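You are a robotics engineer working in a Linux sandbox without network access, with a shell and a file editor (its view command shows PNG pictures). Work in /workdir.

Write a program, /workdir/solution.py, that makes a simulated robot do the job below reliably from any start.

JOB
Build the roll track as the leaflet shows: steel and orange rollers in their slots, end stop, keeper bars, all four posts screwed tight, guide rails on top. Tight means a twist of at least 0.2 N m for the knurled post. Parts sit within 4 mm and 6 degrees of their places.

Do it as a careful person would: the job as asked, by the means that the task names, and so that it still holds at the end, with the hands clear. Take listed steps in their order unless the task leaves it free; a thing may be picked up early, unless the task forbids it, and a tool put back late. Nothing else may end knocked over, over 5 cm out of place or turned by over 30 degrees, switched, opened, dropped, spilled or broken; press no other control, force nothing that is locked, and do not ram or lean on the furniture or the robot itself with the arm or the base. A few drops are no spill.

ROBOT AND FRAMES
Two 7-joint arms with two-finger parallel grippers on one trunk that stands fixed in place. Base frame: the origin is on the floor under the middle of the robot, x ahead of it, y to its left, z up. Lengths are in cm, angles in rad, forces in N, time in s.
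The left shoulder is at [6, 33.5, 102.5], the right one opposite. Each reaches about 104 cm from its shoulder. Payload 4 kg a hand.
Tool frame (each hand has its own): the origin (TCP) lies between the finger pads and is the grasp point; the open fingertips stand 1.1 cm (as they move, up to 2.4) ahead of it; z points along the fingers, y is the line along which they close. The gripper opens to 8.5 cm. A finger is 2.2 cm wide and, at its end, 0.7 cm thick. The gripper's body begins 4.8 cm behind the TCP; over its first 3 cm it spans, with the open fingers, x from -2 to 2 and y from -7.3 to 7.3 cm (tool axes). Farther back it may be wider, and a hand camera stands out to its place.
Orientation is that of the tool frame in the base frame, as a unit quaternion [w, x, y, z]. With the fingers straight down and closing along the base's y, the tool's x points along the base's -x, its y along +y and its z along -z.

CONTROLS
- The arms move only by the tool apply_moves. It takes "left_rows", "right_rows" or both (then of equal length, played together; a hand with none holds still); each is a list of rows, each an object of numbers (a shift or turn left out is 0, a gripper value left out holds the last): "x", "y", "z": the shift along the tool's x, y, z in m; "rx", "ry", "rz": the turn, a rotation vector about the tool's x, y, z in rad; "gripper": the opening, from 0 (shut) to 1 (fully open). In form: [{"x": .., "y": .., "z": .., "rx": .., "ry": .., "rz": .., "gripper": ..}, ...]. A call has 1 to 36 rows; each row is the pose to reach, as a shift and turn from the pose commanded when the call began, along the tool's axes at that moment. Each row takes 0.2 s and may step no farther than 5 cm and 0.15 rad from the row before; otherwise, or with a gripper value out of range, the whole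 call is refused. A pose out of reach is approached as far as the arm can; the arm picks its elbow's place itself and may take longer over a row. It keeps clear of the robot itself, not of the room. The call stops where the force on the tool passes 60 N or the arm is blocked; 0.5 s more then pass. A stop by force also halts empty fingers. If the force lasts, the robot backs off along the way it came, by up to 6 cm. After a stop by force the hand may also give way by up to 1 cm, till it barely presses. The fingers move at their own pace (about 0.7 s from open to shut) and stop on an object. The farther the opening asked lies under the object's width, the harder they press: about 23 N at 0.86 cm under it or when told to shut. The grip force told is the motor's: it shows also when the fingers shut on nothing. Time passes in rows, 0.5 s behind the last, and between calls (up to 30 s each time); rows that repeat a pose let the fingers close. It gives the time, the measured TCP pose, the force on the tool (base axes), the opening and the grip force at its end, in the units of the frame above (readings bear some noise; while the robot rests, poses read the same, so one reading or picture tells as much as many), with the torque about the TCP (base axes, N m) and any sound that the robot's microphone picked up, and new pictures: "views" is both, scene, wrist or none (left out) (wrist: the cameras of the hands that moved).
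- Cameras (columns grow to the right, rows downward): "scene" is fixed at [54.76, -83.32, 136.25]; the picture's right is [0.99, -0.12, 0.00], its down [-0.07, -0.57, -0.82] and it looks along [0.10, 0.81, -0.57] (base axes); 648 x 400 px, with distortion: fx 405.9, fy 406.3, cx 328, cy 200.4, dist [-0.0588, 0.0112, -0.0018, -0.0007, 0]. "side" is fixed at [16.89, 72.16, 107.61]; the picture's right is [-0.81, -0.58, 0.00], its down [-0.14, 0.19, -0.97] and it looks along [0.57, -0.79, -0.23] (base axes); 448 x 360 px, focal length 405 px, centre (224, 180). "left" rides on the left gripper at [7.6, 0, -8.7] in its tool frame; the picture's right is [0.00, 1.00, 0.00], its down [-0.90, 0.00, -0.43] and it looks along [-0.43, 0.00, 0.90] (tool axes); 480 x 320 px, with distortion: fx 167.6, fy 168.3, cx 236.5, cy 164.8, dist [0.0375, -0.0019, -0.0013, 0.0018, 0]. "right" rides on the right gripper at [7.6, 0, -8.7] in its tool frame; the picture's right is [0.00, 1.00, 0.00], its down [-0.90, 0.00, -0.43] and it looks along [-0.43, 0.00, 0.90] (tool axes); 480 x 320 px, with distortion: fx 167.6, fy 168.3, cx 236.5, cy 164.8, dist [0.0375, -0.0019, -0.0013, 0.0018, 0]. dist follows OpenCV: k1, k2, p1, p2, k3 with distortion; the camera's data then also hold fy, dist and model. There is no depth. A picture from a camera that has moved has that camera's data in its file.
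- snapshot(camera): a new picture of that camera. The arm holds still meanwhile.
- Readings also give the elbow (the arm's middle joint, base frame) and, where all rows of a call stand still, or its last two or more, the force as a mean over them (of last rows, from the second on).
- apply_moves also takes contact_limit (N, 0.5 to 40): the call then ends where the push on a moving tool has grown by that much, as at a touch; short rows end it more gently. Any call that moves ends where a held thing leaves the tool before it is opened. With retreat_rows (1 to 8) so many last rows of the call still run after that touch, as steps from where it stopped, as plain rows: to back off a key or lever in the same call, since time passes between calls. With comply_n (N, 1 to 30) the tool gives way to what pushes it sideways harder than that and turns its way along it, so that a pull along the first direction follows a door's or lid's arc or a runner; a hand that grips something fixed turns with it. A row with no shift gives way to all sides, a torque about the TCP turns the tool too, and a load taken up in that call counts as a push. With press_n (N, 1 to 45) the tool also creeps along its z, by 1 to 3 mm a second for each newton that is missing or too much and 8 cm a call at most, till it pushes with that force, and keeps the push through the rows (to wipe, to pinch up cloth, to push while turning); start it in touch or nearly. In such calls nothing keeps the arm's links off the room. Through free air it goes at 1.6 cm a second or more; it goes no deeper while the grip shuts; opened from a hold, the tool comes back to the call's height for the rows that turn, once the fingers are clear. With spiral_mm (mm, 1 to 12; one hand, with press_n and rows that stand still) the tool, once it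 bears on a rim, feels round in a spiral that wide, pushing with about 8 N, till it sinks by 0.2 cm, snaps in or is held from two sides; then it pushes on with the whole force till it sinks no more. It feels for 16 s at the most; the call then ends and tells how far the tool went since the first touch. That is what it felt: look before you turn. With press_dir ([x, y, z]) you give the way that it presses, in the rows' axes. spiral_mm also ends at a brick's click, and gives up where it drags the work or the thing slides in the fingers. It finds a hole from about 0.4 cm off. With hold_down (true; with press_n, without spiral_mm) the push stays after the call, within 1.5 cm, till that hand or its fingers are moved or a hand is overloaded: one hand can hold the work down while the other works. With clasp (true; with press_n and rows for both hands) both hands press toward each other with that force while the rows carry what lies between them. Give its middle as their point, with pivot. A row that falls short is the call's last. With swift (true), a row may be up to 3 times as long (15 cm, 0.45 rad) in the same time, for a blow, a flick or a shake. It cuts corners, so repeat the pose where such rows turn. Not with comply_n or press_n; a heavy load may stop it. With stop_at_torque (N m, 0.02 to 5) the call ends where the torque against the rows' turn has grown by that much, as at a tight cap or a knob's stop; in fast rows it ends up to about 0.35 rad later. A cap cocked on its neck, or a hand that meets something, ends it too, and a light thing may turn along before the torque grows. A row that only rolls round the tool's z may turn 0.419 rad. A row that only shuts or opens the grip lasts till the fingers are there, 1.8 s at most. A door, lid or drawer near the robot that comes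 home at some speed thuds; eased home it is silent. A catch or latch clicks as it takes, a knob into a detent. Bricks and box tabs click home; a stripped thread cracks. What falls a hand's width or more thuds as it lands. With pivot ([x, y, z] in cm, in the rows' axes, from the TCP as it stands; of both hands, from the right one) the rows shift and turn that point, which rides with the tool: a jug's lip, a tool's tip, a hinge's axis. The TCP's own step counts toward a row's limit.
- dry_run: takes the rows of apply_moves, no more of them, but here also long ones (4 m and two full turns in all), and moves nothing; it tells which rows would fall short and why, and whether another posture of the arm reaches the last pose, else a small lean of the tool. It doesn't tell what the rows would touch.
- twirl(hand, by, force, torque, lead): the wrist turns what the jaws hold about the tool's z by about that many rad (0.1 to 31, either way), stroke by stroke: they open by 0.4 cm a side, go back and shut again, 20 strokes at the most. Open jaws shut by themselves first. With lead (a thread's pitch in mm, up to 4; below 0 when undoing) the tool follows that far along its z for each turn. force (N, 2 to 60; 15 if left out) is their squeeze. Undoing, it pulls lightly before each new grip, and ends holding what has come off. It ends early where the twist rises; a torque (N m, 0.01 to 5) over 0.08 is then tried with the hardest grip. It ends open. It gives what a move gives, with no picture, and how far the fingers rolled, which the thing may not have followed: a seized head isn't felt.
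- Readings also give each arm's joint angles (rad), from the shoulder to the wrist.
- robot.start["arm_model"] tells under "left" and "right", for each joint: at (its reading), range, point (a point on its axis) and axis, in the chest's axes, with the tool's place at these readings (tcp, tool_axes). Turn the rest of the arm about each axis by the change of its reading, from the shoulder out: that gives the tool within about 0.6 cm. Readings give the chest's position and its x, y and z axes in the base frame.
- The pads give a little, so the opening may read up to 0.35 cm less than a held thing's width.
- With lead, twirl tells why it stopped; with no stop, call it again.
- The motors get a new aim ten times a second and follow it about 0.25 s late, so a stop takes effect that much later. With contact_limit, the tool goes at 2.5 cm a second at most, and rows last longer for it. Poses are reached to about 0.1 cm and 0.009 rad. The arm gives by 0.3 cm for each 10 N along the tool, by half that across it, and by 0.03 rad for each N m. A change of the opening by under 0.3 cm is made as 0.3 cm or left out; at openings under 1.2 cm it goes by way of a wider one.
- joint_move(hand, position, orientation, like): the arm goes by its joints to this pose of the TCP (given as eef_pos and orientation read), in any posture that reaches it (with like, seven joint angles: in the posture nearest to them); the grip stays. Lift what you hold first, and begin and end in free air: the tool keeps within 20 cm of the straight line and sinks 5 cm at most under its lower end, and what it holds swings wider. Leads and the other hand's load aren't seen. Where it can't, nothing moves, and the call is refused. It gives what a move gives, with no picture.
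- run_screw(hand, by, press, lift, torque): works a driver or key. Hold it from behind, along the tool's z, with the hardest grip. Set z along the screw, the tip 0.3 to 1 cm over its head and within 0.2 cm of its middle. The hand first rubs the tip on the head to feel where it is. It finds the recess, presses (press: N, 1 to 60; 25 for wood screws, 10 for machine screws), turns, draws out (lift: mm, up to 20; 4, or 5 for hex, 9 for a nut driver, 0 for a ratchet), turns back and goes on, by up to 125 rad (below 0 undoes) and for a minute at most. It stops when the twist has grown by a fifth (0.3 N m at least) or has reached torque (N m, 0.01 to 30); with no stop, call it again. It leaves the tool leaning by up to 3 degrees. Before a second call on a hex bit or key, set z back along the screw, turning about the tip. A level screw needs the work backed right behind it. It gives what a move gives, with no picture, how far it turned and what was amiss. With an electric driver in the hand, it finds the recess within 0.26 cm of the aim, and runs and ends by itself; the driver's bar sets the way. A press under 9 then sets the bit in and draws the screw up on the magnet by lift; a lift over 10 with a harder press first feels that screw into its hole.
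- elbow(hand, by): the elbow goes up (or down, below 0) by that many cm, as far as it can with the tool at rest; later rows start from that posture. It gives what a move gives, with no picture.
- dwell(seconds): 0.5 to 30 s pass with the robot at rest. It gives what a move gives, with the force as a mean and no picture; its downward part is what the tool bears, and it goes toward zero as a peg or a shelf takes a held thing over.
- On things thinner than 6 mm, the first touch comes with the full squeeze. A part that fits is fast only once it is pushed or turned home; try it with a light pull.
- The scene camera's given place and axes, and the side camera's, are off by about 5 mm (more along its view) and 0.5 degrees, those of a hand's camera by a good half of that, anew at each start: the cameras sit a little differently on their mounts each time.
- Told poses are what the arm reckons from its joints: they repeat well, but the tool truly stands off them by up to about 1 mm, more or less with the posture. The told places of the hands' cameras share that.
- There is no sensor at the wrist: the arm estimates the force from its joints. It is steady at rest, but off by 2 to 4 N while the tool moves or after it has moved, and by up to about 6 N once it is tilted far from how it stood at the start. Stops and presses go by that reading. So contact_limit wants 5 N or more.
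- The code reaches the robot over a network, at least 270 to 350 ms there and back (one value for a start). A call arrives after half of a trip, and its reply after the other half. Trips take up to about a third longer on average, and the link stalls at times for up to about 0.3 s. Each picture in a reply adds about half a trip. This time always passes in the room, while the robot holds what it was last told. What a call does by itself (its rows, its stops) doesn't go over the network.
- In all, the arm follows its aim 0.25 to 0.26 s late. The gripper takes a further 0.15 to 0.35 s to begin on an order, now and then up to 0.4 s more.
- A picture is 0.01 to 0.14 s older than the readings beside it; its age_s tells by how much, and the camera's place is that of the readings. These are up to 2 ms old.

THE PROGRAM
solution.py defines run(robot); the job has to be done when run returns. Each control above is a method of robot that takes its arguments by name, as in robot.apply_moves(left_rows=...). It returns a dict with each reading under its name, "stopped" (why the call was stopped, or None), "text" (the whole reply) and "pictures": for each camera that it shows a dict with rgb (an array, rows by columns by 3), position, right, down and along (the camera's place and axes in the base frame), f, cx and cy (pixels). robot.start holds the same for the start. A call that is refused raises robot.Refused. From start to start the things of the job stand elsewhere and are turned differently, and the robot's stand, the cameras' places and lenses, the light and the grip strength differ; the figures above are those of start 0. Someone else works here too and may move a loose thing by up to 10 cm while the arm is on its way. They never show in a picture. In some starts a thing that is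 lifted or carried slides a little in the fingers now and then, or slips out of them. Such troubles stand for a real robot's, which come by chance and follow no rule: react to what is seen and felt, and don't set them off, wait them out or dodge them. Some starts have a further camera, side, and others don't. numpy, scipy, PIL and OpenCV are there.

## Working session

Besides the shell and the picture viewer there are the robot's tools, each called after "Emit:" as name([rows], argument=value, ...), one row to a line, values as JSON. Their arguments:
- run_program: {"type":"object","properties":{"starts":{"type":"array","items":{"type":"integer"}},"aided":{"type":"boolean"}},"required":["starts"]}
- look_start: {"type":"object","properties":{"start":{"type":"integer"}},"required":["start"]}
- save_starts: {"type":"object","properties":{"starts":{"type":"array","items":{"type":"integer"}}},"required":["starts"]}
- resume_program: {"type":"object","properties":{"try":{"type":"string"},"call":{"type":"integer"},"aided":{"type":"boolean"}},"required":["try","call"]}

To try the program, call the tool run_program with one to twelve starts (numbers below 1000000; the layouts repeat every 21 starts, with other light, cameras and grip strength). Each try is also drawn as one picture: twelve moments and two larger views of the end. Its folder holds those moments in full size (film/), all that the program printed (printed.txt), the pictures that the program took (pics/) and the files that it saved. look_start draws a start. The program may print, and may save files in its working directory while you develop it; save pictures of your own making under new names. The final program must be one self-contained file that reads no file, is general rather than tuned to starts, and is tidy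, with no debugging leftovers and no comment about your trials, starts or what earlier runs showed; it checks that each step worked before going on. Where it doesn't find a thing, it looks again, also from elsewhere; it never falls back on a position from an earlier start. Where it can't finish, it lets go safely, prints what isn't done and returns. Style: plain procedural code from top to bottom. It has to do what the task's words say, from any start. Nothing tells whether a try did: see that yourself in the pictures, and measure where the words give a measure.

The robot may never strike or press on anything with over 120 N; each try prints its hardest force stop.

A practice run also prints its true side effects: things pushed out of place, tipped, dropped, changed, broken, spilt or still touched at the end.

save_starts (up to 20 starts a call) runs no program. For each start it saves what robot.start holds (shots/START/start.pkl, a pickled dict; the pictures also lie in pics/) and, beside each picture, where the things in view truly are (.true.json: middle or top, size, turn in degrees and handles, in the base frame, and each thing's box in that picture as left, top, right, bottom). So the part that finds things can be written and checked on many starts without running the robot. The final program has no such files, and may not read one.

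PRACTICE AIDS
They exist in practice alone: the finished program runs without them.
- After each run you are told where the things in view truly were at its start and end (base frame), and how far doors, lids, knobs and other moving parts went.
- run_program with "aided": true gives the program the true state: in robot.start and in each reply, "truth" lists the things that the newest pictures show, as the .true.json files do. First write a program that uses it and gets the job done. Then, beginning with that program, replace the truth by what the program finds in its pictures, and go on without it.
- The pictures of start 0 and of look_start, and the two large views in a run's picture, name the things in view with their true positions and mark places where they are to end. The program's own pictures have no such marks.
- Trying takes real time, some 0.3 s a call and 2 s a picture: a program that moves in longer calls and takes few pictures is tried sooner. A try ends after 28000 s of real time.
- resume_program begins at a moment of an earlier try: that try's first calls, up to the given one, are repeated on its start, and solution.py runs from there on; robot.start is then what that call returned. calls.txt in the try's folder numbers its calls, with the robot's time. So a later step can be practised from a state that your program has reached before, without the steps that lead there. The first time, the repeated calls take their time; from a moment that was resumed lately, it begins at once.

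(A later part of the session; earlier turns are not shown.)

Emit:
run_program(starts=[130,132,104,107,128,126,120,118], aided=true)

```text
start 130: the program ran to its end; ended at 634 s after 184 calls; force stops 0; side effects: none; picture: runs/037_start130/film.png
truly, at the start (base frame, cm): track frame middle [71.9, -0.2, 77.3], turned -91.0 degrees; steel roller middle [74.5, 22.0, 76.4], turned -99.0 degrees; steel roller middle [77.4, -28.9, 76.4], turned -78.0 degrees; rubber brake roller middle [76.7, 35.8, 76.4], turned -99.0 degrees; steel roller middle [75.9, -22.1, 76.4], turned -78.0 degrees; rubber brake roller middle [75.6, 28.9, 76.4], turned -99.0 degrees; end stop middle [86.8, -39.6, 76.5], turned -121.0 degrees; keeper bar middle [61.0, 14.5, 74.4], turned -90.0 degrees; guide rail middle [56.7, 13.2, 74.6], turned -85.0 degrees; keeper bar middle [60.6, -16.2, 74.4], turned -91.0 degrees; guide rail middle [55.7, -14.8, 74.6], turned -90.0 degrees; knurled post middle [57.6, 33.2, 77.0], turned -70.0 degrees; knurled post middle [63.2, -37.7, 77.0], turned -94.0 degrees; knurled post middle [62.8, 36.7, 77.0], turned -91.0 degrees; knurled post middle [58.2, -32.4, 77.0], turned -123.0 degrees; long roller rack middle [75.6, 29.1, 74.5], turned -99.0 degrees
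truly, at the end (base frame, cm): track frame middle [71.9, -0.2, 77.3], turned -91.0 degrees; steel roller middle [74.5, 22.0, 76.4], turned -99.0 degrees; steel roller middle [77.4, -28.9, 76.4], turned -78.0 degrees; rubber brake roller middle [76.7, 35.8, 76.4], turned -99.0 degrees; steel roller middle [75.9, -22.1, 76.4], turned -78.0 degrees; rubber brake roller middle [75.6, 28.9, 76.4], turned -99.0 degrees; end stop middle [86.8, -39.6, 76.5], turned -121.0 degrees; keeper bar middle [64.8, 1.4, 78.9], turned -91.0 degrees; guide rail middle [56.7, 13.2, 74.6], turned -85.0 degrees; keeper bar middle [60.6, -16.2, 74.4], turned -91.0 degrees; guide rail middle [55.7, -14.8, 74.6], turned -90.0 degrees; knurled post middle [57.6, 33.2, 77.0], turned -70.0 degrees; knurled post middle [64.7, -6.7, 82.4], turned -68.0 degrees; knurled post middle [65.0, 9.5, 82.4], turned 176.0 degrees; knurled post middle [58.2, -32.4, 77.0], turned -123.0 degrees; short roller rack middle [76.6, -25.4, 74.5], turned -78.0 degrees
POST left grip 22.9 knurl 82.45 twirled 8.0  fy -91.0
  d0.50 a1.4 z 81.95 81.98 Fz 0 T 0.01 0.25 w 2.60 OVER 9 fy -91  
  d0.50 a1.4 z 81.98 82.02 Fz 2 T 0.04 0.22 w 2.60 OVER 9 fy -91  
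  d0.80 a1.4 z 81.91 81.74 Fz 5 T -0.09 0.25 w 2.55 OVER 14 fy -91  
  d0.80 a1.4 z 81.91 81.76 Fz 6 T 0.14 0.13 w 2.55 OVER 14 fy -91  
  d0.80 a1.4 z 81.90 81.76 Fz 3 T -0.02 0.18 w 2.60 OVER 15 fy -91  
  d0.80 a1.4 z 81.92 81.78 Fz 4 T 0.06 0.23 w 2.60 OVER 16 fy -91  
  d0.80 a1.4 z 81.90 81.76 Fz 3 T -0.01 0.15 w 2.60 OVER 16 fy -91  
POST right grip 23.2 knurl 82.47 twirled 9.0  fy -91.0
  d0.65 a1.4 z 81.90 81.86 Fz 0 T 0.02 0.02 w 2.60 OVER 10 fy -91  
  d0.65 a1.4 z 81.85 81.80 Fz 0 T 0.10 0.00 w 2.60 OVER 10 fy -91  
  d0.65 a1.4 z 81.80 81.81 Fz 0 T 0.04 0.10 w 2.60 OVER 10 fy -91  
  d0.65 a1.4 z 81.89 81.80 Fz -1 T -0.09 0.05 w 2.60 OVER 10 fy -91  
  d0.65 a1.4 z 81.83 81.77 Fz -1 T -0.04 0.10 w 2.60 OVER 11 fy -91  
  d0.65 a1.4 z 81.88 81.84 Fz -0 T 0.20 0.05 w 2.60 OVER 11 fy -91  
  d0.65 a1.4 z 81.89 81.85 Fz 1 T 0.24 0.09 w 2.60 OVER 11 fy -91  
Stopped: done. Not done: checking the track and pushing it back.

start 132: the program ran to its end; ended at 646 s after 186 calls; force stops 0; side effects: none; picture: runs/037_start132/film.png
truly, at the start (base frame, cm): track frame middle [74.6, 0.2, 77.3], turned -77.0 degrees; steel roller middle [76.0, 22.2, 76.4], turned -88.0 degrees; steel roller middle [77.1, -30.9, 76.4], turned -100.0 degrees; rubber brake roller middle [75.7, 36.2, 76.4], turned -88.0 degrees; steel roller middle [78.4, -24.0, 76.4], turned -100.0 degrees; rubber brake roller middle [75.9, 29.2, 76.4], turned -88.0 degrees; end stop middle [68.5, -38.9, 76.5], turned -82.0 degrees; keeper bar middle [60.7, 14.5, 74.4], turned -91.0 degrees; guide rail middle [55.5, 15.7, 74.6], turned -85.0 degrees; keeper bar middle [60.2, -16.1, 74.4], turned -87.0 degrees; guide rail middle [54.1, -11.9, 74.6], turned -90.0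 degrees; knurled post middle [64.2, 37.0, 77.0], turned -109.0 degrees; knurled post middle [55.0, -33.5, 77.0], turned -72.0 degrees; knurled post middle [61.3, 30.5, 77.0], turned -99.0 degrees; knurled post middle [60.4, -32.6, 77.0], turned -92.0 degrees; short roller rack middle [77.8, -27.3, 74.5], turned -100.0 degrees
truly, at the end (base frame, cm): track frame middle [74.6, 0.2, 77.3], turned -77.0 degrees; steel roller middle [76.0, 22.2, 76.4], turned -88.0 degrees; steel roller middle [77.1, -30.9, 76.4], turned -100.0 degrees; rubber brake roller middle [75.7, 36.2, 76.4], turned -88.0 degrees; steel roller middle [78.4, -24.0, 76.4], turned -100.0 degrees; rubber brake roller middle [75.9, 29.2, 76.4], turned -88.0 degrees; end stop middle [68.5, -38.9, 76.5], turned -82.0 degrees; keeper bar middle [60.7, 14.5, 74.4], turned -91.0 degrees; guide rail middle [55.5, 15.7, 74.6], turned -85.0 degrees; keeper bar middle [67.4, -0.1, 78.9], turned -77.0 degrees; guide rail middle [54.1, -11.9, 74.6], turned -90.0 degrees; knurled post middle [65.5, 7.9, 82.4], turned -170.0 degrees; knurled post middle [69.2, -7.9, 82.4], turned -49.0 degrees; knurled post middle [61.3, 30.5, 77.0], turned -99.0 degrees; knurled post middle [60.4, -32.6, 77.0], turned -92.0 degrees; short roller rack middle [77.8, -27.3, 74.5], turned -100.0 degrees
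POST left grip 29.7 knurl 82.46 twirled 10.0  fy -77.0
  d0.65 a1.4 z 81.83 81.80 Fz 0 T 0.05 0.41 w 2.55 OVER 10 fy -77  
  d0.65 a1.4 z 81.80 81.75 Fz -1 T -0.03 0.24 w 2.60 OVER 14 fy -77  
  d0.65 a1.4 z 81.81 81.81 Fz -0 T 0.02 0.25 w 2.60 OVER 15 fy -77  
  d0.65 a1.4 z 81.85 81.88 Fz -2 T 0.29 0.20 w 2.60 OVER 15 fy -77  
  d0.65 a1.4 z 81.82 81.83 Fz 0 T 0.05 0.19 w 2.60 OVER 15 fy -77  
  d0.65 a1.4 z 81.81 81.83 Fz -1 T 0.16 0.20 w 2.60 OVER 15 fy -77  
  d0.65 a1.4 z 81.80 81.80 Fz -1 T 0.15 0.05 w 2.60 OVER 15 fy -77  
POST right grip 29.9 knurl 82.43 twirled 11.0  fy -77.0
  d0.90 a0.7 z 81.61 81.60 Fz 2 T 0.18 0.10 w 2.60 OVER 13 fy -77  
  d0.90 a0.7 z 81.52 81.45 Fz 2 T -0.01 0.05 w 2.55 OVER 15 fy -77  
  d0.90 a0.7 z 81.45 81.44 Fz -0 T -0.31 0.27 w 2.55 OVER 17 fy -77  
  d0.65 a1.4 z 81.81 81.78 Fz 2 T -0.09 -0.07 w 2.55 OVER 18 fy -77  
  d0.65 a1.4 z 81.82 81.79 Fz 1 T -0.01 -0.13 w 2.60 OVER 18 fy -77  
  d0.65 a1.4 z 81.83 81.77 Fz 4 T 0.06 -0.13 w 2.60 OVER 18 fy -77  
  d0.65 a1.4 z 81.82 81.75 Fz 3 T -0.08 0.08 w 2.60 OVER 18 fy -77  
Stopped: done. Not done: checking the track and pushing it back.

start 104: the program ran to its end; ended at 642 s after 189 calls; force stops 0; side effects: none; picture: runs/037_start104/film.png
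truly, at the start (base frame, cm): track frame middle [75.1, 0.9, 77.3], turned -79.0 degrees; steel roller middle [74.6, 24.9, 76.4], turned -105.0 degrees; steel roller middle [77.1, -31.6, 76.4], turned -84.0 degrees; rubber brake roller middle [78.3, 38.4, 76.4], turned -105.0 degrees; steel roller middle [76.4, -24.6, 76.4], turned -84.0 degrees; rubber brake roller middle [76.4, 31.6, 76.4], turned -105.0 degrees; end stop middle [71.2, -38.4, 76.5], turned -98.0 degrees; keeper bar middle [60.1, 16.1, 74.4], turned -93.0 degrees; guide rail middle [55.1, 12.2, 74.6], turned -90.0 degrees; keeper bar middle [60.7, -13.9, 74.4], turned -85.0 degrees; guide rail middle [55.7, -14.9, 74.6], turned -90.0 degrees; knurled post middle [55.6, 34.8, 77.0], turned -71.0 degrees; knurled post middle [55.9, -31.9, 77.0], turned -81.0 degrees; knurled post middle [63.0, 37.0, 77.0], turned -106.0 degrees; knurled post middle [62.2, -33.2, 77.0], turned -113.0 degrees; short roller rack middle [76.7, -27.9, 74.5], turned -84.0 degrees
truly, at the end (base frame, cm): track frame middle [75.1, 0.9, 77.3], turned -79.0 degrees; steel roller middle [74.6, 24.9, 76.4], turned -105.0 degrees; steel roller middle [77.1, -31.6, 76.4], turned -84.0 degrees; rubber brake roller middle [78.3, 38.4, 76.4], turned -105.0 degrees; steel roller middle [76.4, -24.6, 76.4], turned -84.0 degrees; rubber brake roller middle [76.4, 31.6, 76.4], turned -105.0 degrees; end stop middle [71.2, -38.4, 76.5], turned -98.0 degrees; keeper bar middle [67.8, 0.9, 78.9], turned -79.0 degrees; guide rail middle [55.1, 12.2, 74.6], turned -90.0 degrees; keeper bar middle [60.7, -13.9, 74.4], turned -85.0 degrees; guide rail middle [55.7, -14.9, 74.6], turned -90.0 degrees; knurled post middle [55.6, 34.8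, 77.0], turned -71.0 degrees; knurled post middle [55.9, -31.9, 77.0], turned -81.0 degrees; knurled post middle [66.2, 8.8, 82.4], turned -167.0 degrees; knurled post middle [69.4, -7.1, 82.4], turned -45.0 degrees; short roller rack middle [76.7, -27.9, 74.5], turned -84.0 degrees
POST left grip 21.9 knurl 82.49 twirled 9.0  fy -79.0
  d0.90 a0.7 z 81.55 81.51 Fz 3 T -0.06 0.09 w 2.59 OVER 9 fy -79  
  d0.90 a0.7 z 81.53 81.52 Fz 1 T 0.03 0.11 w 2.59 OVER 9 fy -79  
  d0.90 a0.7 z 81.63 81.62 Fz 1 T 0.06 0.10 w 2.59 OVER 10 fy -79  
  d0.65 a1.4 z 81.85 81.87 Fz 2 T 0.03 0.14 w 2.59 OVER 11 fy -79  
  d0.65 a1.4 z 81.86 81.88 Fz 2 T -0.09 0.22 w 2.59 OVER 12 fy -79  
  d0.65 a1.4 z 81.89 81.88 Fz 0 T 0.05 0.00 w 2.59 OVER 12 fy -79  
  d0.65 a1.4 z 81.85 81.82 Fz 2 T 0.08 0.15 w 2.57 OVER 13 fy -79  
POST right grip 21.8 knurl 82.52 twirled 7.0  fy -79.0
  d0.50 a1.4 z 81.96 81.97 Fz -1 T 0.19 0.11 w 2.59 OVER 8 fy -79  
  d0.50 a1.4 z 82.00 81.98 Fz -1 T 0.03 0.07 w 2.59 OVER 8 fy -79  
  d0.80 a1.4 z 81.79 81.73 Fz -1 T 0.20 0.14 w 2.59 OVER 10 fy -79  
  d0.80 a1.4 z 81.79 81.68 Fz 1 T 0.21 0.30 w 2.59 OVER 12 fy -79  
  d0.80 a1.4 z 81.77 81.75 Fz 1 T 0.11 0.33 w 2.59 OVER 12 fy -79  
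  d0.80 a1.4 z 81.82 81.73 Fz 1 T 0.07 0.34 w 2.59 OVER 12 fy -79  
  d0.80 a1.4 z 81.77 81.72 Fz 1 T 0.16 0.09 w 2.59 OVER 13 fy -79  
Stopped: done. Not done: checking the track and pushing it back.

start 107: the program ran to its end; ended at 628 s after 184 calls; force stops 0; side effects: none; picture: runs/037_start107/film.png
truly, at the start (base frame, cm): track frame middle [76.3, -0.2, 77.3], turned -82.0 degrees; steel roller middle [76.7, 22.1, 76.4], turned -92.0 degrees; steel roller middle [76.3, -28.8, 76.4], turned -99.0 degrees; rubber brake roller middle [77.1, 36.1, 76.4], turned -92.0 degrees; steel roller middle [77.4, -21.9, 76.4], turned -99.0 degrees; rubber brake roller middle [76.9, 29.1, 76.4], turned -92.0 degrees; end stop middle [73.4, -36.7, 76.5], turned -100.0 degrees; keeper bar middle [61.0, 15.1, 74.4], turned -86.0 degrees; guide rail middle [55.3, 17.8, 74.6], turned -83.0 degrees; keeper bar middle [62.0, -15.1, 74.4], turned -98.0 degrees; guide rail middle [54.1, -11.7, 74.6], turned -88.0 degrees; knurled post middle [66.0, 22.1, 77.0], turned -89.0 degrees; knurled post middle [57.3, -36.0, 77.0], turned -105.0 degrees; knurled post middle [64.1, 35.7, 77.0], turned -92.0 degrees; knurled post middle [64.3, -36.5, 77.0], turned -59.0 degrees
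truly, at the end (base frame, cm): track frame middle [76.2, -0.2, 77.3], turned -82.0 degrees; steel roller middle [76.7, 22.1, 76.4], turned -92.0 degrees; steel roller middle [76.3, -28.8, 76.4], turned -99.0 degrees; rubber brake roller middle [77.1, 36.1, 76.4], turned -92.0 degrees; steel roller middle [77.4, -21.9, 76.4], turned -99.0 degrees; rubber brake roller middle [76.9, 29.1, 76.4], turned -92.0 degrees; end stop middle [73.4, -36.7, 76.5], turned -100.0 degrees; keeper bar middle [69.0, 0.1, 78.9], turned -82.0 degrees; guide rail middle [55.3, 17.8, 74.6], turned -83.0 degrees; keeper bar middle [62.0, -15.1, 74.4], turned -98.0 degrees; guide rail middle [54.1, -11.7, 74.6], turned -88.0 degrees; knurled post middle [66.0, 22.1, 77.0], turned -89.0 degrees; knurled post middle [57.3, -36.0, 77.0], turned -105.0 degrees; knurled post middle [67.8, 8.1, 82.4], turned -159.0 degrees; knurled post middle [70.1, -7.9, 82.4], turned -19.0 degrees; short roller rack middle [76.9, -25.2, 74.5], turned -99.0 degrees
POST left grip 23.6 knurl 82.44 twirled 10.0  fy -82.0
  d0.50 a1.4 z 82.01 81.98 Fz 3 T 0.11 0.27 w 2.59 OVER 10 fy -82  
  d0.50 a1.4 z 81.97 81.98 Fz 2 T -0.15 0.15 w 2.59 OVER 11 fy -82  
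  d0.80 a1.4 z 81.76 81.70 Fz 2 T -0.04 0.11 w 2.56 OVER 14 fy -82  
  d0.80 a1.4 z 81.76 81.68 Fz 3 T 0.19 0.03 w 2.56 OVER 15 fy -82  
  d0.80 a1.4 z 81.75 81.64 Fz 4 T -0.07 -0.06 w 2.59 OVER 16 fy -82  
  d0.80 a1.4 z 81.76 81.69 Fz 3 T -0.03 0.25 w 2.59 OVER 16 fy -82  
  d0.80 a1.4 z 81.76 81.69 Fz 5 T 0.14 0.12 w 2.59 OVER 17 fy -82  
POST right grip 24.0 knurl 82.45 twirled 12.0  fy -82.0
  d0.65 a1.4 z 81.79 81.76 Fz 0 T -0.01 0.09 w 2.59 OVER 14 fy -82  
  d0.65 a1.4 z 81.90 81.81 Fz 3 T -0.19 -0.05 w 2.59 OVER 15 fy -82  
  d0.65 a1.4 z 81.78 81.78 Fz 0 T -0.30 0.05 w 2.59 OVER 15 fy -82  
  d0.65 a1.4 z 81.91 81.80 Fz 1 T -0.01 0.13 w 2.59 OVER 15 fy -82  
  d0.65 a1.4 z 81.81 81.82 Fz 1 T -0.17 -0.06 w 2.59 OVER 16 fy -82  
  d0.65 a1.4 z 81.85 81.82 Fz 1 T 0.04 -0.10 w 2.59 OVER 16 fy -82  
  d0.65 a1.4 z 81.80 81.77 Fz -0 T -0.09 -0.02 w 2.59 OVER 16 fy -82  
Stopped: done. Not done: checking the track and pushing it back.

start 128: the program ran to its end; ended at 634 s after 189 calls; force stops 0; side effects: none; picture: runs/037_start128/film.png
truly, at the start (base frame, cm): track frame middle [76.3, -0.2, 77.3], turned -82.0 degrees; steel roller middle [76.7, 22.1, 76.4], turned -92.0 degrees; steel roller middle [76.3, -28.8, 76.4], turned -99.0 degrees; rubber brake roller middle [77.1, 36.1, 76.4], turned -92.0 degrees; steel roller middle [77.4, -21.9, 76.4], turned -99.0 degrees; rubber brake roller middle [76.9, 29.1, 76.4], turned -92.0 degrees; end stop middle [73.4, -36.7, 76.5], turned -100.0 degrees; keeper bar middle [61.0, 15.1, 74.4], turned -86.0 degrees; guide rail middle [55.3, 17.8, 74.6], turned -83.0 degrees; keeper bar middle [62.0, -15.1, 74.4], turned -98.0 degrees; guide rail middle [54.1, -11.7, 74.6], turned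 -88.0 degrees; knurled post middle [66.0, 22.1, 77.0], turned -89.0 degrees; knurled post middle [57.3, -36.0, 77.0], turned -105.0 degrees; knurled post middle [64.1, 35.7, 77.0], turned -92.0 degrees; knurled post middle [64.3, -36.5, 77.0], turned -59.0 degrees
truly, at the end (base frame, cm): track frame middle [76.2, -0.2, 77.3], turned -82.0 degrees; steel roller middle [76.7, 22.1, 76.4], turned -92.0 degrees; steel roller middle [76.3, -28.8, 76.4], turned -99.0 degrees; rubber brake roller middle [77.1, 36.1, 76.4], turned -92.0 degrees; steel roller middle [77.4, -21.9, 76.4], turned -99.0 degrees; rubber brake roller middle [76.9, 29.1, 76.4], turned -92.0 degrees; end stop middle [73.4, -36.7, 76.5], turned -100.0 degrees; keeper bar middle [69.0, 0.2, 78.9], turned -82.0 degrees; guide rail middle [55.3, 17.8, 74.6], turned -83.0 degrees; keeper bar middle [62.0, -15.1, 74.4], turned -98.0 degrees; guide rail middle [54.1, -11.7, 74.6], turned -88.0 degrees; knurled post middle [66.0, 22.1, 77.0], turned -89.0 degrees; knurled post middle [57.3, -36.0, 77.0], turned -105.0 degrees; knurled post middle [67.8, 8.1, 82.4], turned -155.0 degrees; knurled post middle [70.2, -7.9, 82.4], turned -27.0 degrees; short roller rack middle [76.9, -25.2, 74.5], turned -99.0 degrees
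POST left grip 27.5 knurl 82.45 twirled 9.0  fy -82.0
  d0.65 a1.4 z 81.81 81.82 Fz -1 T -0.08 0.27 w 2.59 OVER 10 fy -82  
  d0.65 a1.4 z 81.79 81.80 Fz -1 T -0.09 0.21 w 2.59 OVER 10 fy -82  
  d0.65 a1.4 z 81.80 81.81 Fz -1 T -0.02 0.04 w 2.59 OVER 11 fy -82  
  d0.65 a1.4 z 81.77 81.81 Fz -1 T -0.16 0.10 w 2.59 OVER 11 fy -82  
  d0.65 a1.4 z 81.86 81.85 Fz -2 T 0.14 0.06 w 2.59 OVER 11 fy -82  
  d0.65 a1.4 z 81.75 81.77 Fz 0 T -0.10 0.03 w 2.56 OVER 11 fy -82  
  d0.65 a1.4 z 81.81 81.82 Fz -2 T -0.11 0.20 w 2.56 OVER 12 fy -82  
POST right grip 27.7 knurl 82.44 twirled 11.0  fy -82.0
  d0.90 a0.7 z 81.64 81.62 Fz 1 T 0.04 0.14 w 2.59 OVER 11 fy -82  
  d0.90 a0.7 z 81.57 81.58 Fz 1 T 0.08 0.20 w 2.56 OVER 13 fy -82  
  d0.90 a0.7 z 81.56 81.57 Fz 3 T 0.05 0.17 w 2.56 OVER 14 fy -82  
  d0.65 a1.4 z 81.80 81.80 Fz 1 T 0.01 0.06 w 2.59 OVER 15 fy -82  
  d0.65 a1.4 z 81.79 81.79 Fz 0 T 0.04 -0.03 w 2.59 OVER 15 fy -82  
  d0.65 a1.4 z 81.77 81.76 Fz 1 T 0.03 0.11 w 2.59 OVER 15 fy -82  
  d0.65 a1.4 z 81.87 81.81 Fz -0 T 0.15 0.11 w 2.59 OVER 15 fy -82  
Stopped: done. Not done: checking the track and pushing it back.

start 126: the program ran to its end; ended at 646 s after 187 calls; force stops 0; side effects: none; picture: runs/037_start126/film.png
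truly, at the start (base frame, cm): track frame middle [75.7, 1.3, 77.3], turned -97.0 degrees; steel roller middle [74.5, 22.7, 76.4], turned -99.0 degrees; steel roller middle [74.3, -30.3, 76.4], turned -77.0 degrees; rubber brake roller middle [76.7, 36.5, 76.4], turned -99.0 degrees; steel roller middle [72.7, -23.5, 76.4], turned -77.0 degrees; rubber brake roller middle [75.6, 29.6, 76.4], turned -99.0 degrees; end stop middle [76.0, -41.9, 76.5], turned -71.0 degrees; keeper bar middle [61.4, 17.1, 74.4], turned -82.0 degrees; guide rail middle [55.7, 15.2, 74.6], turned -87.0 degrees; keeper bar middle [60.4, -14.1, 74.4], turned -88.0 degrees; guide rail middle [56.1, -12.4, 74.6], turned -92.0 degrees; knurled post middle [65.6, 38.8, 77.0], turned -103.0 degrees; knurled post middle [64.6, -39.9, 77.0], turned -75.0 degrees; knurled post middle [60.2, 33.2, 77.0], turned -106.0 degrees; knurled post middle [62.7, -31.7, 77.0], turned -68.0 degrees; long roller rack middle [75.6, 29.8, 74.5], turned -99.0 degrees
truly, at the end (base frame, cm): track frame middle [75.6, 1.3, 77.3], turned -97.0 degrees; steel roller middle [74.5, 22.7, 76.4], turned -99.0 degrees; steel roller middle [74.3, -30.3, 76.4], turned -77.0 degrees; rubber brake roller middle [76.7, 36.5, 76.4], turned -99.0 degrees; steel roller middle [72.7, -23.5, 76.4], turned -77.0 degrees; rubber brake roller middle [75.6, 29.6, 76.4], turned -99.0 degrees; end stop middle [76.0, -41.9, 76.5], turned -71.0 degrees; keeper bar middle [68.8, 3.6, 78.9], turned -97.0 degrees; guide rail middle [55.7, 15.2, 74.6], turned -87.0 degrees; keeper bar middle [60.4, -14.1, 74.4], turned -88.0 degrees; guide rail middle [56.1, -12.4, 74.6], turned -92.0 degrees; knurled post middle [69.7, 11.6, 82.4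], turned -180.0 degrees; knurled post middle [67.8, -4.5, 82.4], turned -63.0 degrees; knurled post middle [60.2, 33.2, 77.0], turned -106.0 degrees; knurled post middle [62.7, -31.7, 77.0], turned -68.0 degrees; short roller rack middle [73.5, -26.8, 74.5], turned -77.0 degrees
POST left grip 43.4 knurl 82.42 twirled 14.0 rque asked for fy -97.0
  d0.65 a1.4 z 81.81 81.78 Fz 1 T 0.07 0.34 w 2.61 OVER 20 fy -97  
  d0.65 a1.4 z 81.82 81.81 Fz 2 T 0.18 0.27 w 2.61 OVER 20 fy -97  
  d0.65 a1.4 z 81.87 81.82 Fz 2 T -0.01 0.12 w 2.61 OVER 20 fy -97  
  d0.65 a1.4 z 81.85 81.82 Fz 1 T 0.15 0.17 w 2.61 OVER 20 fy -97  
  d0.65 a1.4 z 81.79 81.79 Fz -0 T 0.01 0.24 w 2.61 OVER 21 fy -97  
  d0.65 a1.4 z 81.83 81.79 Fz 1 T -0.30 0.35 w 2.61 OVER 24 fy -97  
  d0.65 a1.4 z 81.84 81.80 Fz 1 T 0.30 0.40 w 2.61 OVER 24 fy -97  
POST right grip 43.6 knurl 82.44 twirled 15.0 rque asked for fy -97.0
  d0.90 a0.7 z 81.65 81.62 Fz 0 T -0.09 0.26 w 2.57 OVER 18 fy -97  
  d0.90 a0.7 z 81.59 81.58 Fz -2 T 0.03 0.28 w 2.61 OVER 21 fy -97  
  d0.90 a0.7 z 81.52 81.42 Fz -1 T -0.13 0.36 w 2.61 OVER 23 fy -97  
  d0.65 a1.4 z 81.81 81.79 Fz -1 T 0.19 0.34 w 2.61 OVER 23 fy -97  
  d0.65 a1.4 z 81.87 81.83 Fz 0 T -0.32 0.18 w 2.61 OVER 24 fy -97  
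  d0.65 a1.4 z 81.86 81.82 Fz -1 T 0.01 0.28 w 2.61 OVER 24 fy -97  
  d0.65 a1.4 z 81.79 81.79 Fz 0 T -0.05 0.25 w 2.61 OVER 24 fy -97  
Stopped: done. Not done: checking the track and pushing it back.

start 120: the program ran to its end; ended at 637 s after 185 calls; force stops 0; side effects: none; picture: runs/037_start120/film.png
truly, at the start (base frame, cm): track frame middle [71.6, 2.2, 77.3], turned -89.0 degrees; steel roller middle [74.4, 24.6, 76.4], turned -104.0 degrees; steel roller middle [77.5, -28.7, 76.4], turned -77.0 degrees; rubber brake roller middle [77.8, 38.2, 76.4], turned -104.0 degrees; steel roller middle [75.9, -21.9, 76.4], turned -77.0 degrees; rubber brake roller middle [76.1, 31.4, 76.4], turned -104.0 degrees; end stop middle [75.9, -41.5, 76.5], turned -59.0 degrees; keeper bar middle [59.9, 16.4, 74.4], turned -91.0 degrees; guide rail middle [56.2, 14.9, 74.6], turned -91.0 degrees; keeper bar middle [60.1, -13.0, 74.4], turned -90.0 degrees; guide rail middle [54.9, -13.5, 74.6], turned -95.0 degrees; knurled post middle [55.1, 35.2, 77.0], turned -104.0 degrees; knurled post middle [59.0, -31.8, 77.0], turned -90.0 degrees; knurled post middle [64.4, 34.6, 77.0], turned -60.0 degrees; knurled post middle [66.5, -30.5, 77.0], turned -92.0 degrees; short roller rack middle [76.6, -25.1, 74.5], turned -77.0 degrees
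truly, at the end (base frame, cm): track frame middle [71.6, 2.2, 77.3], turned -89.0 degrees; steel roller middle [74.4, 24.6, 76.4], turned -104.0 degrees; steel roller middle [77.5, -28.7, 76.4], turned -77.0 degrees; rubber brake roller middle [77.8, 38.2, 76.4], turned -104.0 degrees; steel roller middle [75.9, -21.9, 76.4], turned -77.0 degrees; rubber brake roller middle [76.1, 31.4, 76.4], turned -104.0 degrees; end stop middle [75.9, -41.5, 76.5], turned -59.0 degrees; keeper bar middle [64.5, 3.5, 78.9], turned -89.0 degrees; guide rail middle [56.2, 14.9, 74.6], turned -91.0 degrees; keeper bar middle [60.1, -13.0, 74.4], turned -90.0 degrees; guide rail middle [54.9, -13.5, 74.6], turned -95.0 degrees; knurled post middle [64.3, 11.6, 82.4], turned -175.0 degrees; knurled post middle [64.6, -4.6, 82.4], turned -80.0 degrees; knurled post middle [64.4, 34.6, 77.0], turned -60.0 degrees; knurled post middle [66.5, -30.5, 77.0], turned -92.0 degrees; short roller rack middle [76.6, -25.1, 74.5], turned -77.0 degrees
POST left grip 44.4 knurl 82.40 twirled 12.0 rque asked for fy -89.0
  d0.90 a0.7 z 81.49 81.42 Fz 1 T -0.03 0.50 w 2.57 OVER 19 fy -89  
  d0.90 a0.7 z 81.47 81.39 Fz 0 T -0.16 0.39 w 2.59 OVER 20 fy -89  
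  d0.90 a0.7 z 81.45 81.39 Fz -1 T 0.08 0.46 w 2.59 OVER 20 fy -89  
  d0.65 a1.4 z 81.76 81.77 Fz 0 T 0.24 0.32 w 2.59 OVER 21 fy -89  
  d0.65 a1.4 z 81.76 81.79 Fz 1 T -0.24 0.43 w 2.59 OVER 21 fy -89  
  d0.65 a1.4 z 81.78 81.71 Fz 1 T 0.14 0.32 w 2.59 OVER 24 fy -89  
  d0.65 a1.4 z 81.81 81.82 Fz 0 T -0.11 0.37 w 2.59 OVER 24 fy -89  
POST right grip 45.5 knurl 82.46 twirled 13.0 rque asked for fy -89.0
  d0.50 a1.4 z 81.91 81.90 Fz 2 T 0.11 0.57 w 2.59 OVER 17 fy -89  
  d0.50 a1.4 z 82.07 81.93 Fz 1 T 0.42 0.58 w 2.59 OVER 18 fy -89  
  d0.80 a1.4 z 81.77 81.70 Fz 4 T -0.06 0.59 w 2.59 OVER 25 fy -89  
  d0.80 a1.4 z 81.76 81.71 Fz 5 T 0.07 0.69 w 2.59 OVER 27 fy -89  
  d0.80 a1.4 z 81.75 81.70 Fz 2 T 0.37 0.34 w 2.59 OVER 28 fy -89  
  d0.80 a1.4 z 81.76 81.72 Fz 0 T 0.11 0.60 w 2.59 OVER 28 fy -89  
  d0.80 a1.4 z 81.75 81.70 Fz 1 T 0.25 0.59 w 2.59 OVER 29 fy -89  
Stopped: done. Not done: checking the track and pushing it back.

start 118: the program ran to its end; ended at 642 s after 184 calls; force stops 0; side effects: none; picture: runs/037_start118/film.png
truly, at the start (base frame, cm): track frame middle [75.7, 0.7, 77.3], turned -96.0 degrees; steel roller middle [77.2, 26.7, 76.4], turned -92.0 degrees; steel roller middle [75.8, -28.5, 76.4], turned -97.0 degrees; rubber brake roller middle [77.7, 40.7, 76.4], turned -92.0 degrees; steel roller middle [76.7, -21.6, 76.4], turned -97.0 degrees; rubber brake roller middle [77.5, 33.7, 76.4], turned -92.0 degrees; end stop middle [68.3, -39.9, 76.5], turned -103.0 degrees; keeper bar middle [59.9, 12.9, 74.4], turned -90.0 degrees; guide rail middle [54.6, 13.6, 74.6], turned -88.0 degrees; keeper bar middle [63.1, -14.0, 74.4], turned -89.0 degrees; guide rail middle [57.1, -14.2, 74.6],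 turned -101.0 degrees; knurled post middle [64.7, 22.1, 77.0], turned -91.0 degrees; knurled post middle [58.5, -37.7, 77.0], turned -99.0 degrees; knurled post middle [65.9, 34.6, 77.0], turned -96.0 degrees; knurled post middle [60.2, -32.7, 77.0], turned -101.0 degrees; short roller rack middle [76.3, -24.9, 74.5], turned -97.0 degrees
truly, at the end (base frame, cm): track frame middle [75.7, 0.7, 77.3], turned -96.0 degrees; steel roller middle [77.2, 26.7, 76.4], turned -92.0 degrees; steel roller middle [75.8, -28.5, 76.4], turned -97.0 degrees; rubber brake roller middle [77.7, 40.7, 76.4], turned -92.0 degrees; steel roller middle [76.7, -21.6, 76.4], turned -97.0 degrees; rubber brake roller middle [77.5, 33.7, 76.4], turned -92.0 degrees; end stop middle [68.3, -39.9, 76.5], turned -103.0 degrees; keeper bar middle [68.8, 2.8, 78.9], turned -96.0 degrees; guide rail middle [54.6, 13.6, 74.6], turned -88.0 degrees; keeper bar middle [63.1, -14.0, 74.4], turned -89.0 degrees; guide rail middle [57.1, -14.2, 74.6], turned -101.0 degrees; knurled post middle [64.7, 22.1, 77.0], turned -91.0 degrees; knurled post middle [67.9, -5.3, 82.4], turned -73.0 degrees; knurled post middle [69.6, 10.9, 82.4], turned -173.0 degrees; knurled post middle [60.2, -32.7, 77.0], turned -101.0 degrees; short roller rack middle [76.3, -24.9, 74.5], turned -97.0 degrees
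POST left grip 41.2 knurl 82.39 twirled 12.0  fy -96.0
  d0.90 a0.7 z 81.42 81.40 Fz 2 T -0.04 0.27 w 2.56 OVER 15 fy -96  
  d0.90 a0.7 z 81.48 81.43 Fz 1 T -0.03 0.39 w 2.60 OVER 16 fy -96  
  d0.90 a0.7 z 81.58 81.43 Fz 1 T -0.04 0.29 w 2.60 OVER 17 fy -96  
  d0.65 a1.4 z 81.82 81.74 Fz 3 T -0.09 0.20 w 2.56 OVER 21 fy -96  
  d0.65 a1.4 z 81.82 81.82 Fz 3 T 0.17 0.30 w 2.56 OVER 22 fy -96  
  d0.65 a1.4 z 81.81 81.77 Fz 5 T 0.25 0.11 w 2.56 OVER 23 fy -96  
  d0.65 a1.4 z 81.81 81.76 Fz 3 T 0.00 0.28 w 2.60 OVER 24 fy -96  
POST right grip 41.7 knurl 82.45 twirled 14.0 rque asked for fy -96.0
  d0.50 a1.4 z 82.03 81.97 Fz 1 T 0.05 0.23 w 2.60 OVER 15 fy -96  
  d0.50 a1.4 z 81.92 81.92 Fz -3 T 0.26 0.33 w 2.60 OVER 15 fy -96  
  d0.80 a1.4 z 81.81 81.71 Fz 4 T -0.01 0.06 w 2.60 OVER 23 fy -96  
  d0.80 a1.4 z 81.81 81.73 Fz 3 T 0.03 0.18 w 2.60 OVER 25 fy -96  
  d0.80 a1.4 z 81.78 81.69 Fz 3 T 0.08 0.27 w 2.60 OVER 26 fy -96  
  d0.80 a1.4 z 81.81 81.69 Fz 4 T 0.13 0.18 w 2.60 OVER 27 fy -96  
  d0.80 a1.4 z 81.80 81.71 Fz 3 T 0.15 0.21 w 2.60 OVER 27 fy -96  
Stopped: done. Not done: checking the track and pushing it back.
```

```bash
cd /workdir; for d in runs/037_*; do echo == $d; cat $d/printed.txt | cut -c1-150; done
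```

```text
== runs/037_start104
POST left grip 21.9 knurl 82.49 twirled 9.0  fy -79.0
  d0.90 a0.7 z 81.55 81.51 Fz 3 T -0.06 0.09 w 2.59 OVER 9 fy -79  
  d0.90 a0.7 z 81.53 81.52 Fz 1 T 0.03 0.11 w 2.59 OVER 9 fy -79  
  d0.90 a0.7 z 81.63 81.62 Fz 1 T 0.06 0.10 w 2.59 OVER 10 fy -79  
  d0.65 a1.4 z 81.85 81.87 Fz 2 T 0.03 0.14 w 2.59 OVER 11 fy -79  
  d0.65 a1.4 z 81.86 81.88 Fz 2 T -0.09 0.22 w 2.59 OVER 12 fy -79  
  d0.65 a1.4 z 81.89 81.88 Fz 0 T 0.05 0.00 w 2.59 OVER 12 fy -79  
  d0.65 a1.4 z 81.85 81.82 Fz 2 T 0.08 0.15 w 2.57 OVER 13 fy -79  
POST right grip 21.8 knurl 82.52 twirled 7.0  fy -79.0
  d0.50 a1.4 z 81.96 81.97 Fz -1 T 0.19 0.11 w 2.59 OVER 8 fy -79  
  d0.50 a1.4 z 82.00 81.98 Fz -1 T 0.03 0.07 w 2.59 OVER 8 fy -79  
  d0.80 a1.4 z 81.79 81.73 Fz -1 T 0.20 0.14 w 2.59 OVER 10 fy -79  
  d0.80 a1.4 z 81.79 81.68 Fz 1 T 0.21 0.30 w 2.59 OVER 12 fy -79  
  d0.80 a1.4 z 81.77 81.75 Fz 1 T 0.11 0.33 w 2.59 OVER 12 fy -79  
  d0.80 a1.4 z 81.82 81.73 Fz 1 T 0.07 0.34 w 2.59 OVER 12 fy -79  
  d0.80 a1.4 z 81.77 81.72 Fz 1 T 0.16 0.09 w 2.59 OVER 13 fy -79  
Stopped: done. Not done: checking the track and pushing it back.
== runs/037_start107
POST left grip 23.6 knurl 82.44 twirled 10.0  fy -82.0
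  d0.50 a1.4 z 82.01 81.98 Fz 3 T 0.11 0.27 w 2.59 OVER 10 fy -82  
  d0.50 a1.4 z 81.97 81.98 Fz 2 T -0.15 0.15 w 2.59 OVER 11 fy -82  
  d0.80 a1.4 z 81.76 81.70 Fz 2 T -0.04 0.11 w 2.56 OVER 14 fy -82  
  d0.80 a1.4 z 81.76 81.68 Fz 3 T 0.19 0.03 w 2.56 OVER 15 fy -82  
  d0.80 a1.4 z 81.75 81.64 Fz 4 T -0.07 -0.06 w 2.59 OVER 16 fy -82  
  d0.80 a1.4 z 81.76 81.69 Fz 3 T -0.03 0.25 w 2.59 OVER 16 fy -82  
  d0.80 a1.4 z 81.76 81.69 Fz 5 T 0.14 0.12 w 2.59 OVER 17 fy -82  
POST right grip 24.0 knurl 82.45 twirled 12.0  fy -82.0
  d0.65 a1.4 z 81.79 81.76 Fz 0 T -0.01 0.09 w 2.59 OVER 14 fy -82  
  d0.65 a1.4 z 81.90 81.81 Fz 3 T -0.19 -0.05 w 2.59 OVER 15 fy -82  
  d0.65 a1.4 z 81.78 81.78 Fz 0 T -0.30 0.05 w 2.59 OVER 15 fy -82  
  d0.65 a1.4 z 81.91 81.80 Fz 1 T -0.01 0.13 w 2.59 OVER 15 fy -82  
  d0.65 a1.4 z 81.81 81.82 Fz 1 T -0.17 -0.06 w 2.59 OVER 16 fy -82  
  d0.65 a1.4 z 81.85 81.82 Fz 1 T 0.04 -0.10 w 2.59 OVER 16 fy -82  
  d0.65 a1.4 z 81.80 81.77 Fz -0 T -0.09 -0.02 w 2.59 OVER 16 fy -82  
Stopped: done. Not done: checking the track and pushing it back.
== runs/037_start118
POST left grip 41.2 knurl 82.39 twirled 12.0  fy -96.0
  d0.90 a0.7 z 81.42 81.40 Fz 2 T -0.04 0.27 w 2.56 OVER 15 fy -96  
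  d0.90 a0.7 z 81.48 81.43 Fz 1 T -0.03 0.39 w 2.60 OVER 16 fy -96  
  d0.90 a0.7 z 81.58 81.43 Fz 1 T -0.04 0.29 w 2.60 OVER 17 fy -96  
  d0.65 a1.4 z 81.82 81.74 Fz 3 T -0.09 0.20 w 2.56 OVER 21 fy -96  
  d0.65 a1.4 z 81.82 81.82 Fz 3 T 0.17 0.30 w 2.56 OVER 22 fy -96  
  d0.65 a1.4 z 81.81 81.77 Fz 5 T 0.25 0.11 w 2.56 OVER 23 fy -96  
  d0.65 a1.4 z 81.81 81.76 Fz 3 T 0.00 0.28 w 2.60 OVER 24 fy -96  
POST right grip 41.7 knurl 82.45 twirled 14.0 rque asked for fy -96.0
  d0.50 a1.4 z 82.03 81.97 Fz 1 T 0.05 0.23 w 2.60 OVER 15 fy -96  
  d0.50 a1.4 z 81.92 81.92 Fz -3 T 0.26 0.33 w 2.60 OVER 15 fy -96  
  d0.80 a1.4 z 81.81 81.71 Fz 4 T -0.01 0.06 w 2.60 OVER 23 fy -96  
  d0.80 a1.4 z 81.81 81.73 Fz 3 T 0.03 0.18 w 2.60 OVER 25 fy -96  
  d0.80 a1.4 z 81.78 81.69 Fz 3 T 0.08 0.27 w 2.60 OVER 26 fy -96  
  d0.80 a1.4 z 81.81 81.69 Fz 4 T 0.13 0.18 w 2.60 OVER 27 fy -96  
  d0.80 a1.4 z 81.80 81.71 Fz 3 T 0.15 0.21 w 2.60 OVER 27 fy -96  
Stopped: done. Not done: checking the track and pushing it back.
== runs/037_start120
POST left grip 44.4 knurl 82.40 twirled 12.0 rque asked for fy -89.0
  d0.90 a0.7 z 81.49 81.42 Fz 1 T -0.03 0.50 w 2.57 OVER 19 fy -89  
  d0.90 a0.7 z 81.47 81.39 Fz 0 T -0.16 0.39 w 2.59 OVER 20 fy -89  
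  d0.90 a0.7 z 81.45 81.39 Fz -1 T 0.08 0.46 w 2.59 OVER 20 fy -89  
  d0.65 a1.4 z 81.76 81.77 Fz 0 T 0.24 0.32 w 2.59 OVER 21 fy -89  
  d0.65 a1.4 z 81.76 81.79 Fz 1 T -0.24 0.43 w 2.59 OVER 21 fy -89  
  d0.65 a1.4 z 81.78 81.71 Fz 1 T 0.14 0.32 w 2.59 OVER 24 fy -89  
  d0.65 a1.4 z 81.81 81.82 Fz 0 T -0.11 0.37 w 2.59 OVER 24 fy -89  
POST right grip 45.5 knurl 82.46 twirled 13.0 rque asked for fy -89.0
  d0.50 a1.4 z 81.91 81.90 Fz 2 T 0.11 0.57 w 2.59 OVER 17 fy -89  
  d0.50 a1.4 z 82.07 81.93 Fz 1 T 0.42 0.58 w 2.59 OVER 18 fy -89  
  d0.80 a1.4 z 81.77 81.70 Fz 4 T -0.06 0.59 w 2.59 OVER 25 fy -89  
  d0.80 a1.4 z 81.76 81.71 Fz 5 T 0.07 0.69 w 2.59 OVER 27 fy -89  
  d0.80 a1.4 z 81.75 81.70 Fz 2 T 0.37 0.34 w 2.59 OVER 28 fy -89  
  d0.80 a1.4 z 81.76 81.72 Fz 0 T 0.11 0.60 w 2.59 OVER 28 fy -89  
  d0.80 a1.4 z 81.75 81.70 Fz 1 T 0.25 0.59 w 2.59 OVER 29 fy -89  
Stopped: done. Not done: checking the track and pushing it back.
== runs/037_start126
POST left grip 43.4 knurl 82.42 twirled 14.0 rque asked for fy -97.0
  d0.65 a1.4 z 81.81 81.78 Fz 1 T 0.07 0.34 w 2.61 OVER 20 fy -97  
  d0.65 a1.4 z 81.82 81.81 Fz 2 T 0.18 0.27 w 2.61 OVER 20 fy -97  
  d0.65 a1.4 z 81.87 81.82 Fz 2 T -0.01 0.12 w 2.61 OVER 20 fy -97  
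  d0.65 a1.4 z 81.85 81.82 Fz 1 T 0.15 0.17 w 2.61 OVER 20 fy -97  
  d0.65 a1.4 z 81.79 81.79 Fz -0 T 0.01 0.24 w 2.61 OVER 21 fy -97  
  d0.65 a1.4 z 81.83 81.79 Fz 1 T -0.30 0.35 w 2.61 OVER 24 fy -97  
  d0.65 a1.4 z 81.84 81.80 Fz 1 T 0.30 0.40 w 2.61 OVER 24 fy -97  
POST right grip 43.6 knurl 82.44 twirled 15.0 rque asked for fy -97.0
  d0.90 a0.7 z 81.65 81.62 Fz 0 T -0.09 0.26 w 2.57 OVER 18 fy -97  
  d0.90 a0.7 z 81.59 81.58 Fz -2 T 0.03 0.28 w 2.61 OVER 21 fy -97  
  d0.90 a0.7 z 81.52 81.42 Fz -1 T -0.13 0.36 w 2.61 OVER 23 fy -97  
  d0.65 a1.4 z 81.81 81.79 Fz -1 T 0.19 0.34 w 2.61 OVER 23 fy -97  
  d0.65 a1.4 z 81.87 81.83 Fz 0 T -0.32 0.18 w 2.61 OVER 24 fy -97  
  d0.65 a1.4 z 81.86 81.82 Fz -1 T 0.01 0.28 w 2.61 OVER 24 fy -97  
  d0.65 a1.4 z 81.79 81.79 Fz 0 T -0.05 0.25 w 2.61 OVER 24 fy -97  
Stopped: done. Not done: checking the track and pushing it back.
== runs/037_start128
POST left grip 27.5 knurl 82.45 twirled 9.0  fy -82.0
  d0.65 a1.4 z 81.81 81.82 Fz -1 T -0.08 0.27 w 2.59 OVER 10 fy -82  
  d0.65 a1.4 z 81.79 81.80 Fz -1 T -0.09 0.21 w 2.59 OVER 10 fy -82  
  d0.65 a1.4 z 81.80 81.81 Fz -1 T -0.02 0.04 w 2.59 OVER 11 fy -82  
  d0.65 a1.4 z 81.77 81.81 Fz -1 T -0.16 0.10 w 2.59 OVER 11 fy -82  
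  d0.65 a1.4 z 81.86 81.85 Fz -2 T 0.14 0.06 w 2.59 OVER 11 fy -82  
  d0.65 a1.4 z 81.75 81.77 Fz 0 T -0.10 0.03 w 2.56 OVER 11 fy -82  
  d0.65 a1.4 z 81.81 81.82 Fz -2 T -0.11 0.20 w 2.56 OVER 12 fy -82  
POST right grip 27.7 knurl 82.44 twirled 11.0  fy -82.0
  d0.90 a0.7 z 81.64 81.62 Fz 1 T 0.04 0.14 w 2.59 OVER 11 fy -82  
  d0.90 a0.7 z 81.57 81.58 Fz 1 T 0.08 0.20 w 2.56 OVER 13 fy -82  
  d0.90 a0.7 z 81.56 81.57 Fz 3 T 0.05 0.17 w 2.56 OVER 14 fy -82  
  d0.65 a1.4 z 81.80 81.80 Fz 1 T 0.01 0.06 w 2.59 OVER 15 fy -82  
  d0.65 a1.4 z 81.79 81.79 Fz 0 T 0.04 -0.03 w 2.59 OVER 15 fy -82  
  d0.65 a1.4 z 81.77 81.76 Fz 1 T 0.03 0.11 w 2.59 OVER 15 fy -82  
  d0.65 a1.4 z 81.87 81.81 Fz -0 T 0.15 0.11 w 2.59 OVER 15 fy -82  
Stopped: done. Not done: checking the track and pushing it back.
== runs/037_start130
POST left grip 22.9 knurl 82.45 twirled 8.0  fy -91.0
  d0.50 a1.4 z 81.95 81.98 Fz 0 T 0.01 0.25 w 2.60 OVER 9 fy -91  
  d0.50 a1.4 z 81.98 82.02 Fz 2 T 0.04 0.22 w 2.60 OVER 9 fy -91  
  d0.80 a1.4 z 81.91 81.74 Fz 5 T -0.09 0.25 w 2.55 OVER 14 fy -91  
  d0.80 a1.4 z 81.91 81.76 Fz 6 T 0.14 0.13 w 2.55 OVER 14 fy -91  
  d0.80 a1.4 z 81.90 81.76 Fz 3 T -0.02 0.18 w 2.60 OVER 15 fy -91  
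  d0.80 a1.4 z 81.92 81.78 Fz 4 T 0.06 0.23 w 2.60 OVER 16 fy -91  
  d0.80 a1.4 z 81.90 81.76 Fz 3 T -0.01 0.15 w 2.60 OVER 16 fy -91  
POST right grip 23.2 knurl 82.47 twirled 9.0  fy -91.0
  d0.65 a1.4 z 81.90 81.86 Fz 0 T 0.02 0.02 w 2.60 OVER 10 fy -91  
  d0.65 a1.4 z 81.85 81.80 Fz 0 T 0.10 0.00 w 2.60 OVER 10 fy -91  
  d0.65 a1.4 z 81.80 81.81 Fz 0 T 0.04 0.10 w 2.60 OVER 10 fy -91  
  d0.65 a1.4 z 81.89 81.80 Fz -1 T -0.09 0.05 w 2.60 OVER 10 fy -91  
  d0.65 a1.4 z 81.83 81.77 Fz -1 T -0.04 0.10 w 2.60 OVER 11 fy -91  
  d0.65 a1.4 z 81.88 81.84 Fz -0 T 0.20 0.05 w 2.60 OVER 11 fy -91  
  d0.65 a1.4 z 81.89 81.85 Fz 1 T 0.24 0.09 w 2.60 OVER 11 fy -91  
Stopped: done. Not done: checking the track and pushing it back.
== runs/037_start132
POST left grip 29.7 knurl 82.46 twirled 10.0  fy -77.0
  d0.65 a1.4 z 81.83 81.80 Fz 0 T 0.05 0.41 w 2.55 OVER 10 fy -77  
  d0.65 a1.4 z 81.80 81.75 Fz -1 T -0.03 0.24 w 2.60 OVER 14 fy -77  
  d0.65 a1.4 z 81.81 81.81 Fz -0 T 0.02 0.25 w 2.60 OVER 15 fy -77  
  d0.65 a1.4 z 81.85 81.88 Fz -2 T 0.29 0.20 w 2.60 OVER 15 fy -77  
  d0.65 a1.4 z 81.82 81.83 Fz 0 T 0.05 0.19 w 2.60 OVER 15 fy -77  
  d0.65 a1.4 z 81.81 81.83 Fz -1 T 0.16 0.20 w 2.60 OVER 15 fy -77  
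  d0.65 a1.4 z 81.80 81.80 Fz -1 T 0.15 0.05 w 2.60 OVER 15 fy -77  
POST right grip 29.9 knurl 82.43 twirled 11.0  fy -77.0
  d0.90 a0.7 z 81.61 81.60 Fz 2 T 0.18 0.10 w 2.60 OVER 13 fy -77  
  d0.90 a0.7 z 81.52 81.45 Fz 2 T -0.01 0.05 w 2.55 OVER 15 fy -77  
  d0.90 a0.7 z 81.45 81.44 Fz -0 T -0.31 0.27 w 2.55 OVER 17 fy -77  
  d0.65 a1.4 z 81.81 81.78 Fz 2 T -0.09 -0.07 w 2.55 OVER 18 fy -77  
  d0.65 a1.4 z 81.82 81.79 Fz 1 T -0.01 -0.13 w 2.60 OVER 18 fy -77  
  d0.65 a1.4 z 81.83 81.77 Fz 4 T 0.06 -0.13 w 2.60 OVER 18 fy -77  
  d0.65 a1.4 z 81.82 81.75 Fz 3 T -0.08 0.08 w 2.60 OVER 18 fy -77  
Stopped: done. Not done: checking the track and pushing it back.
```

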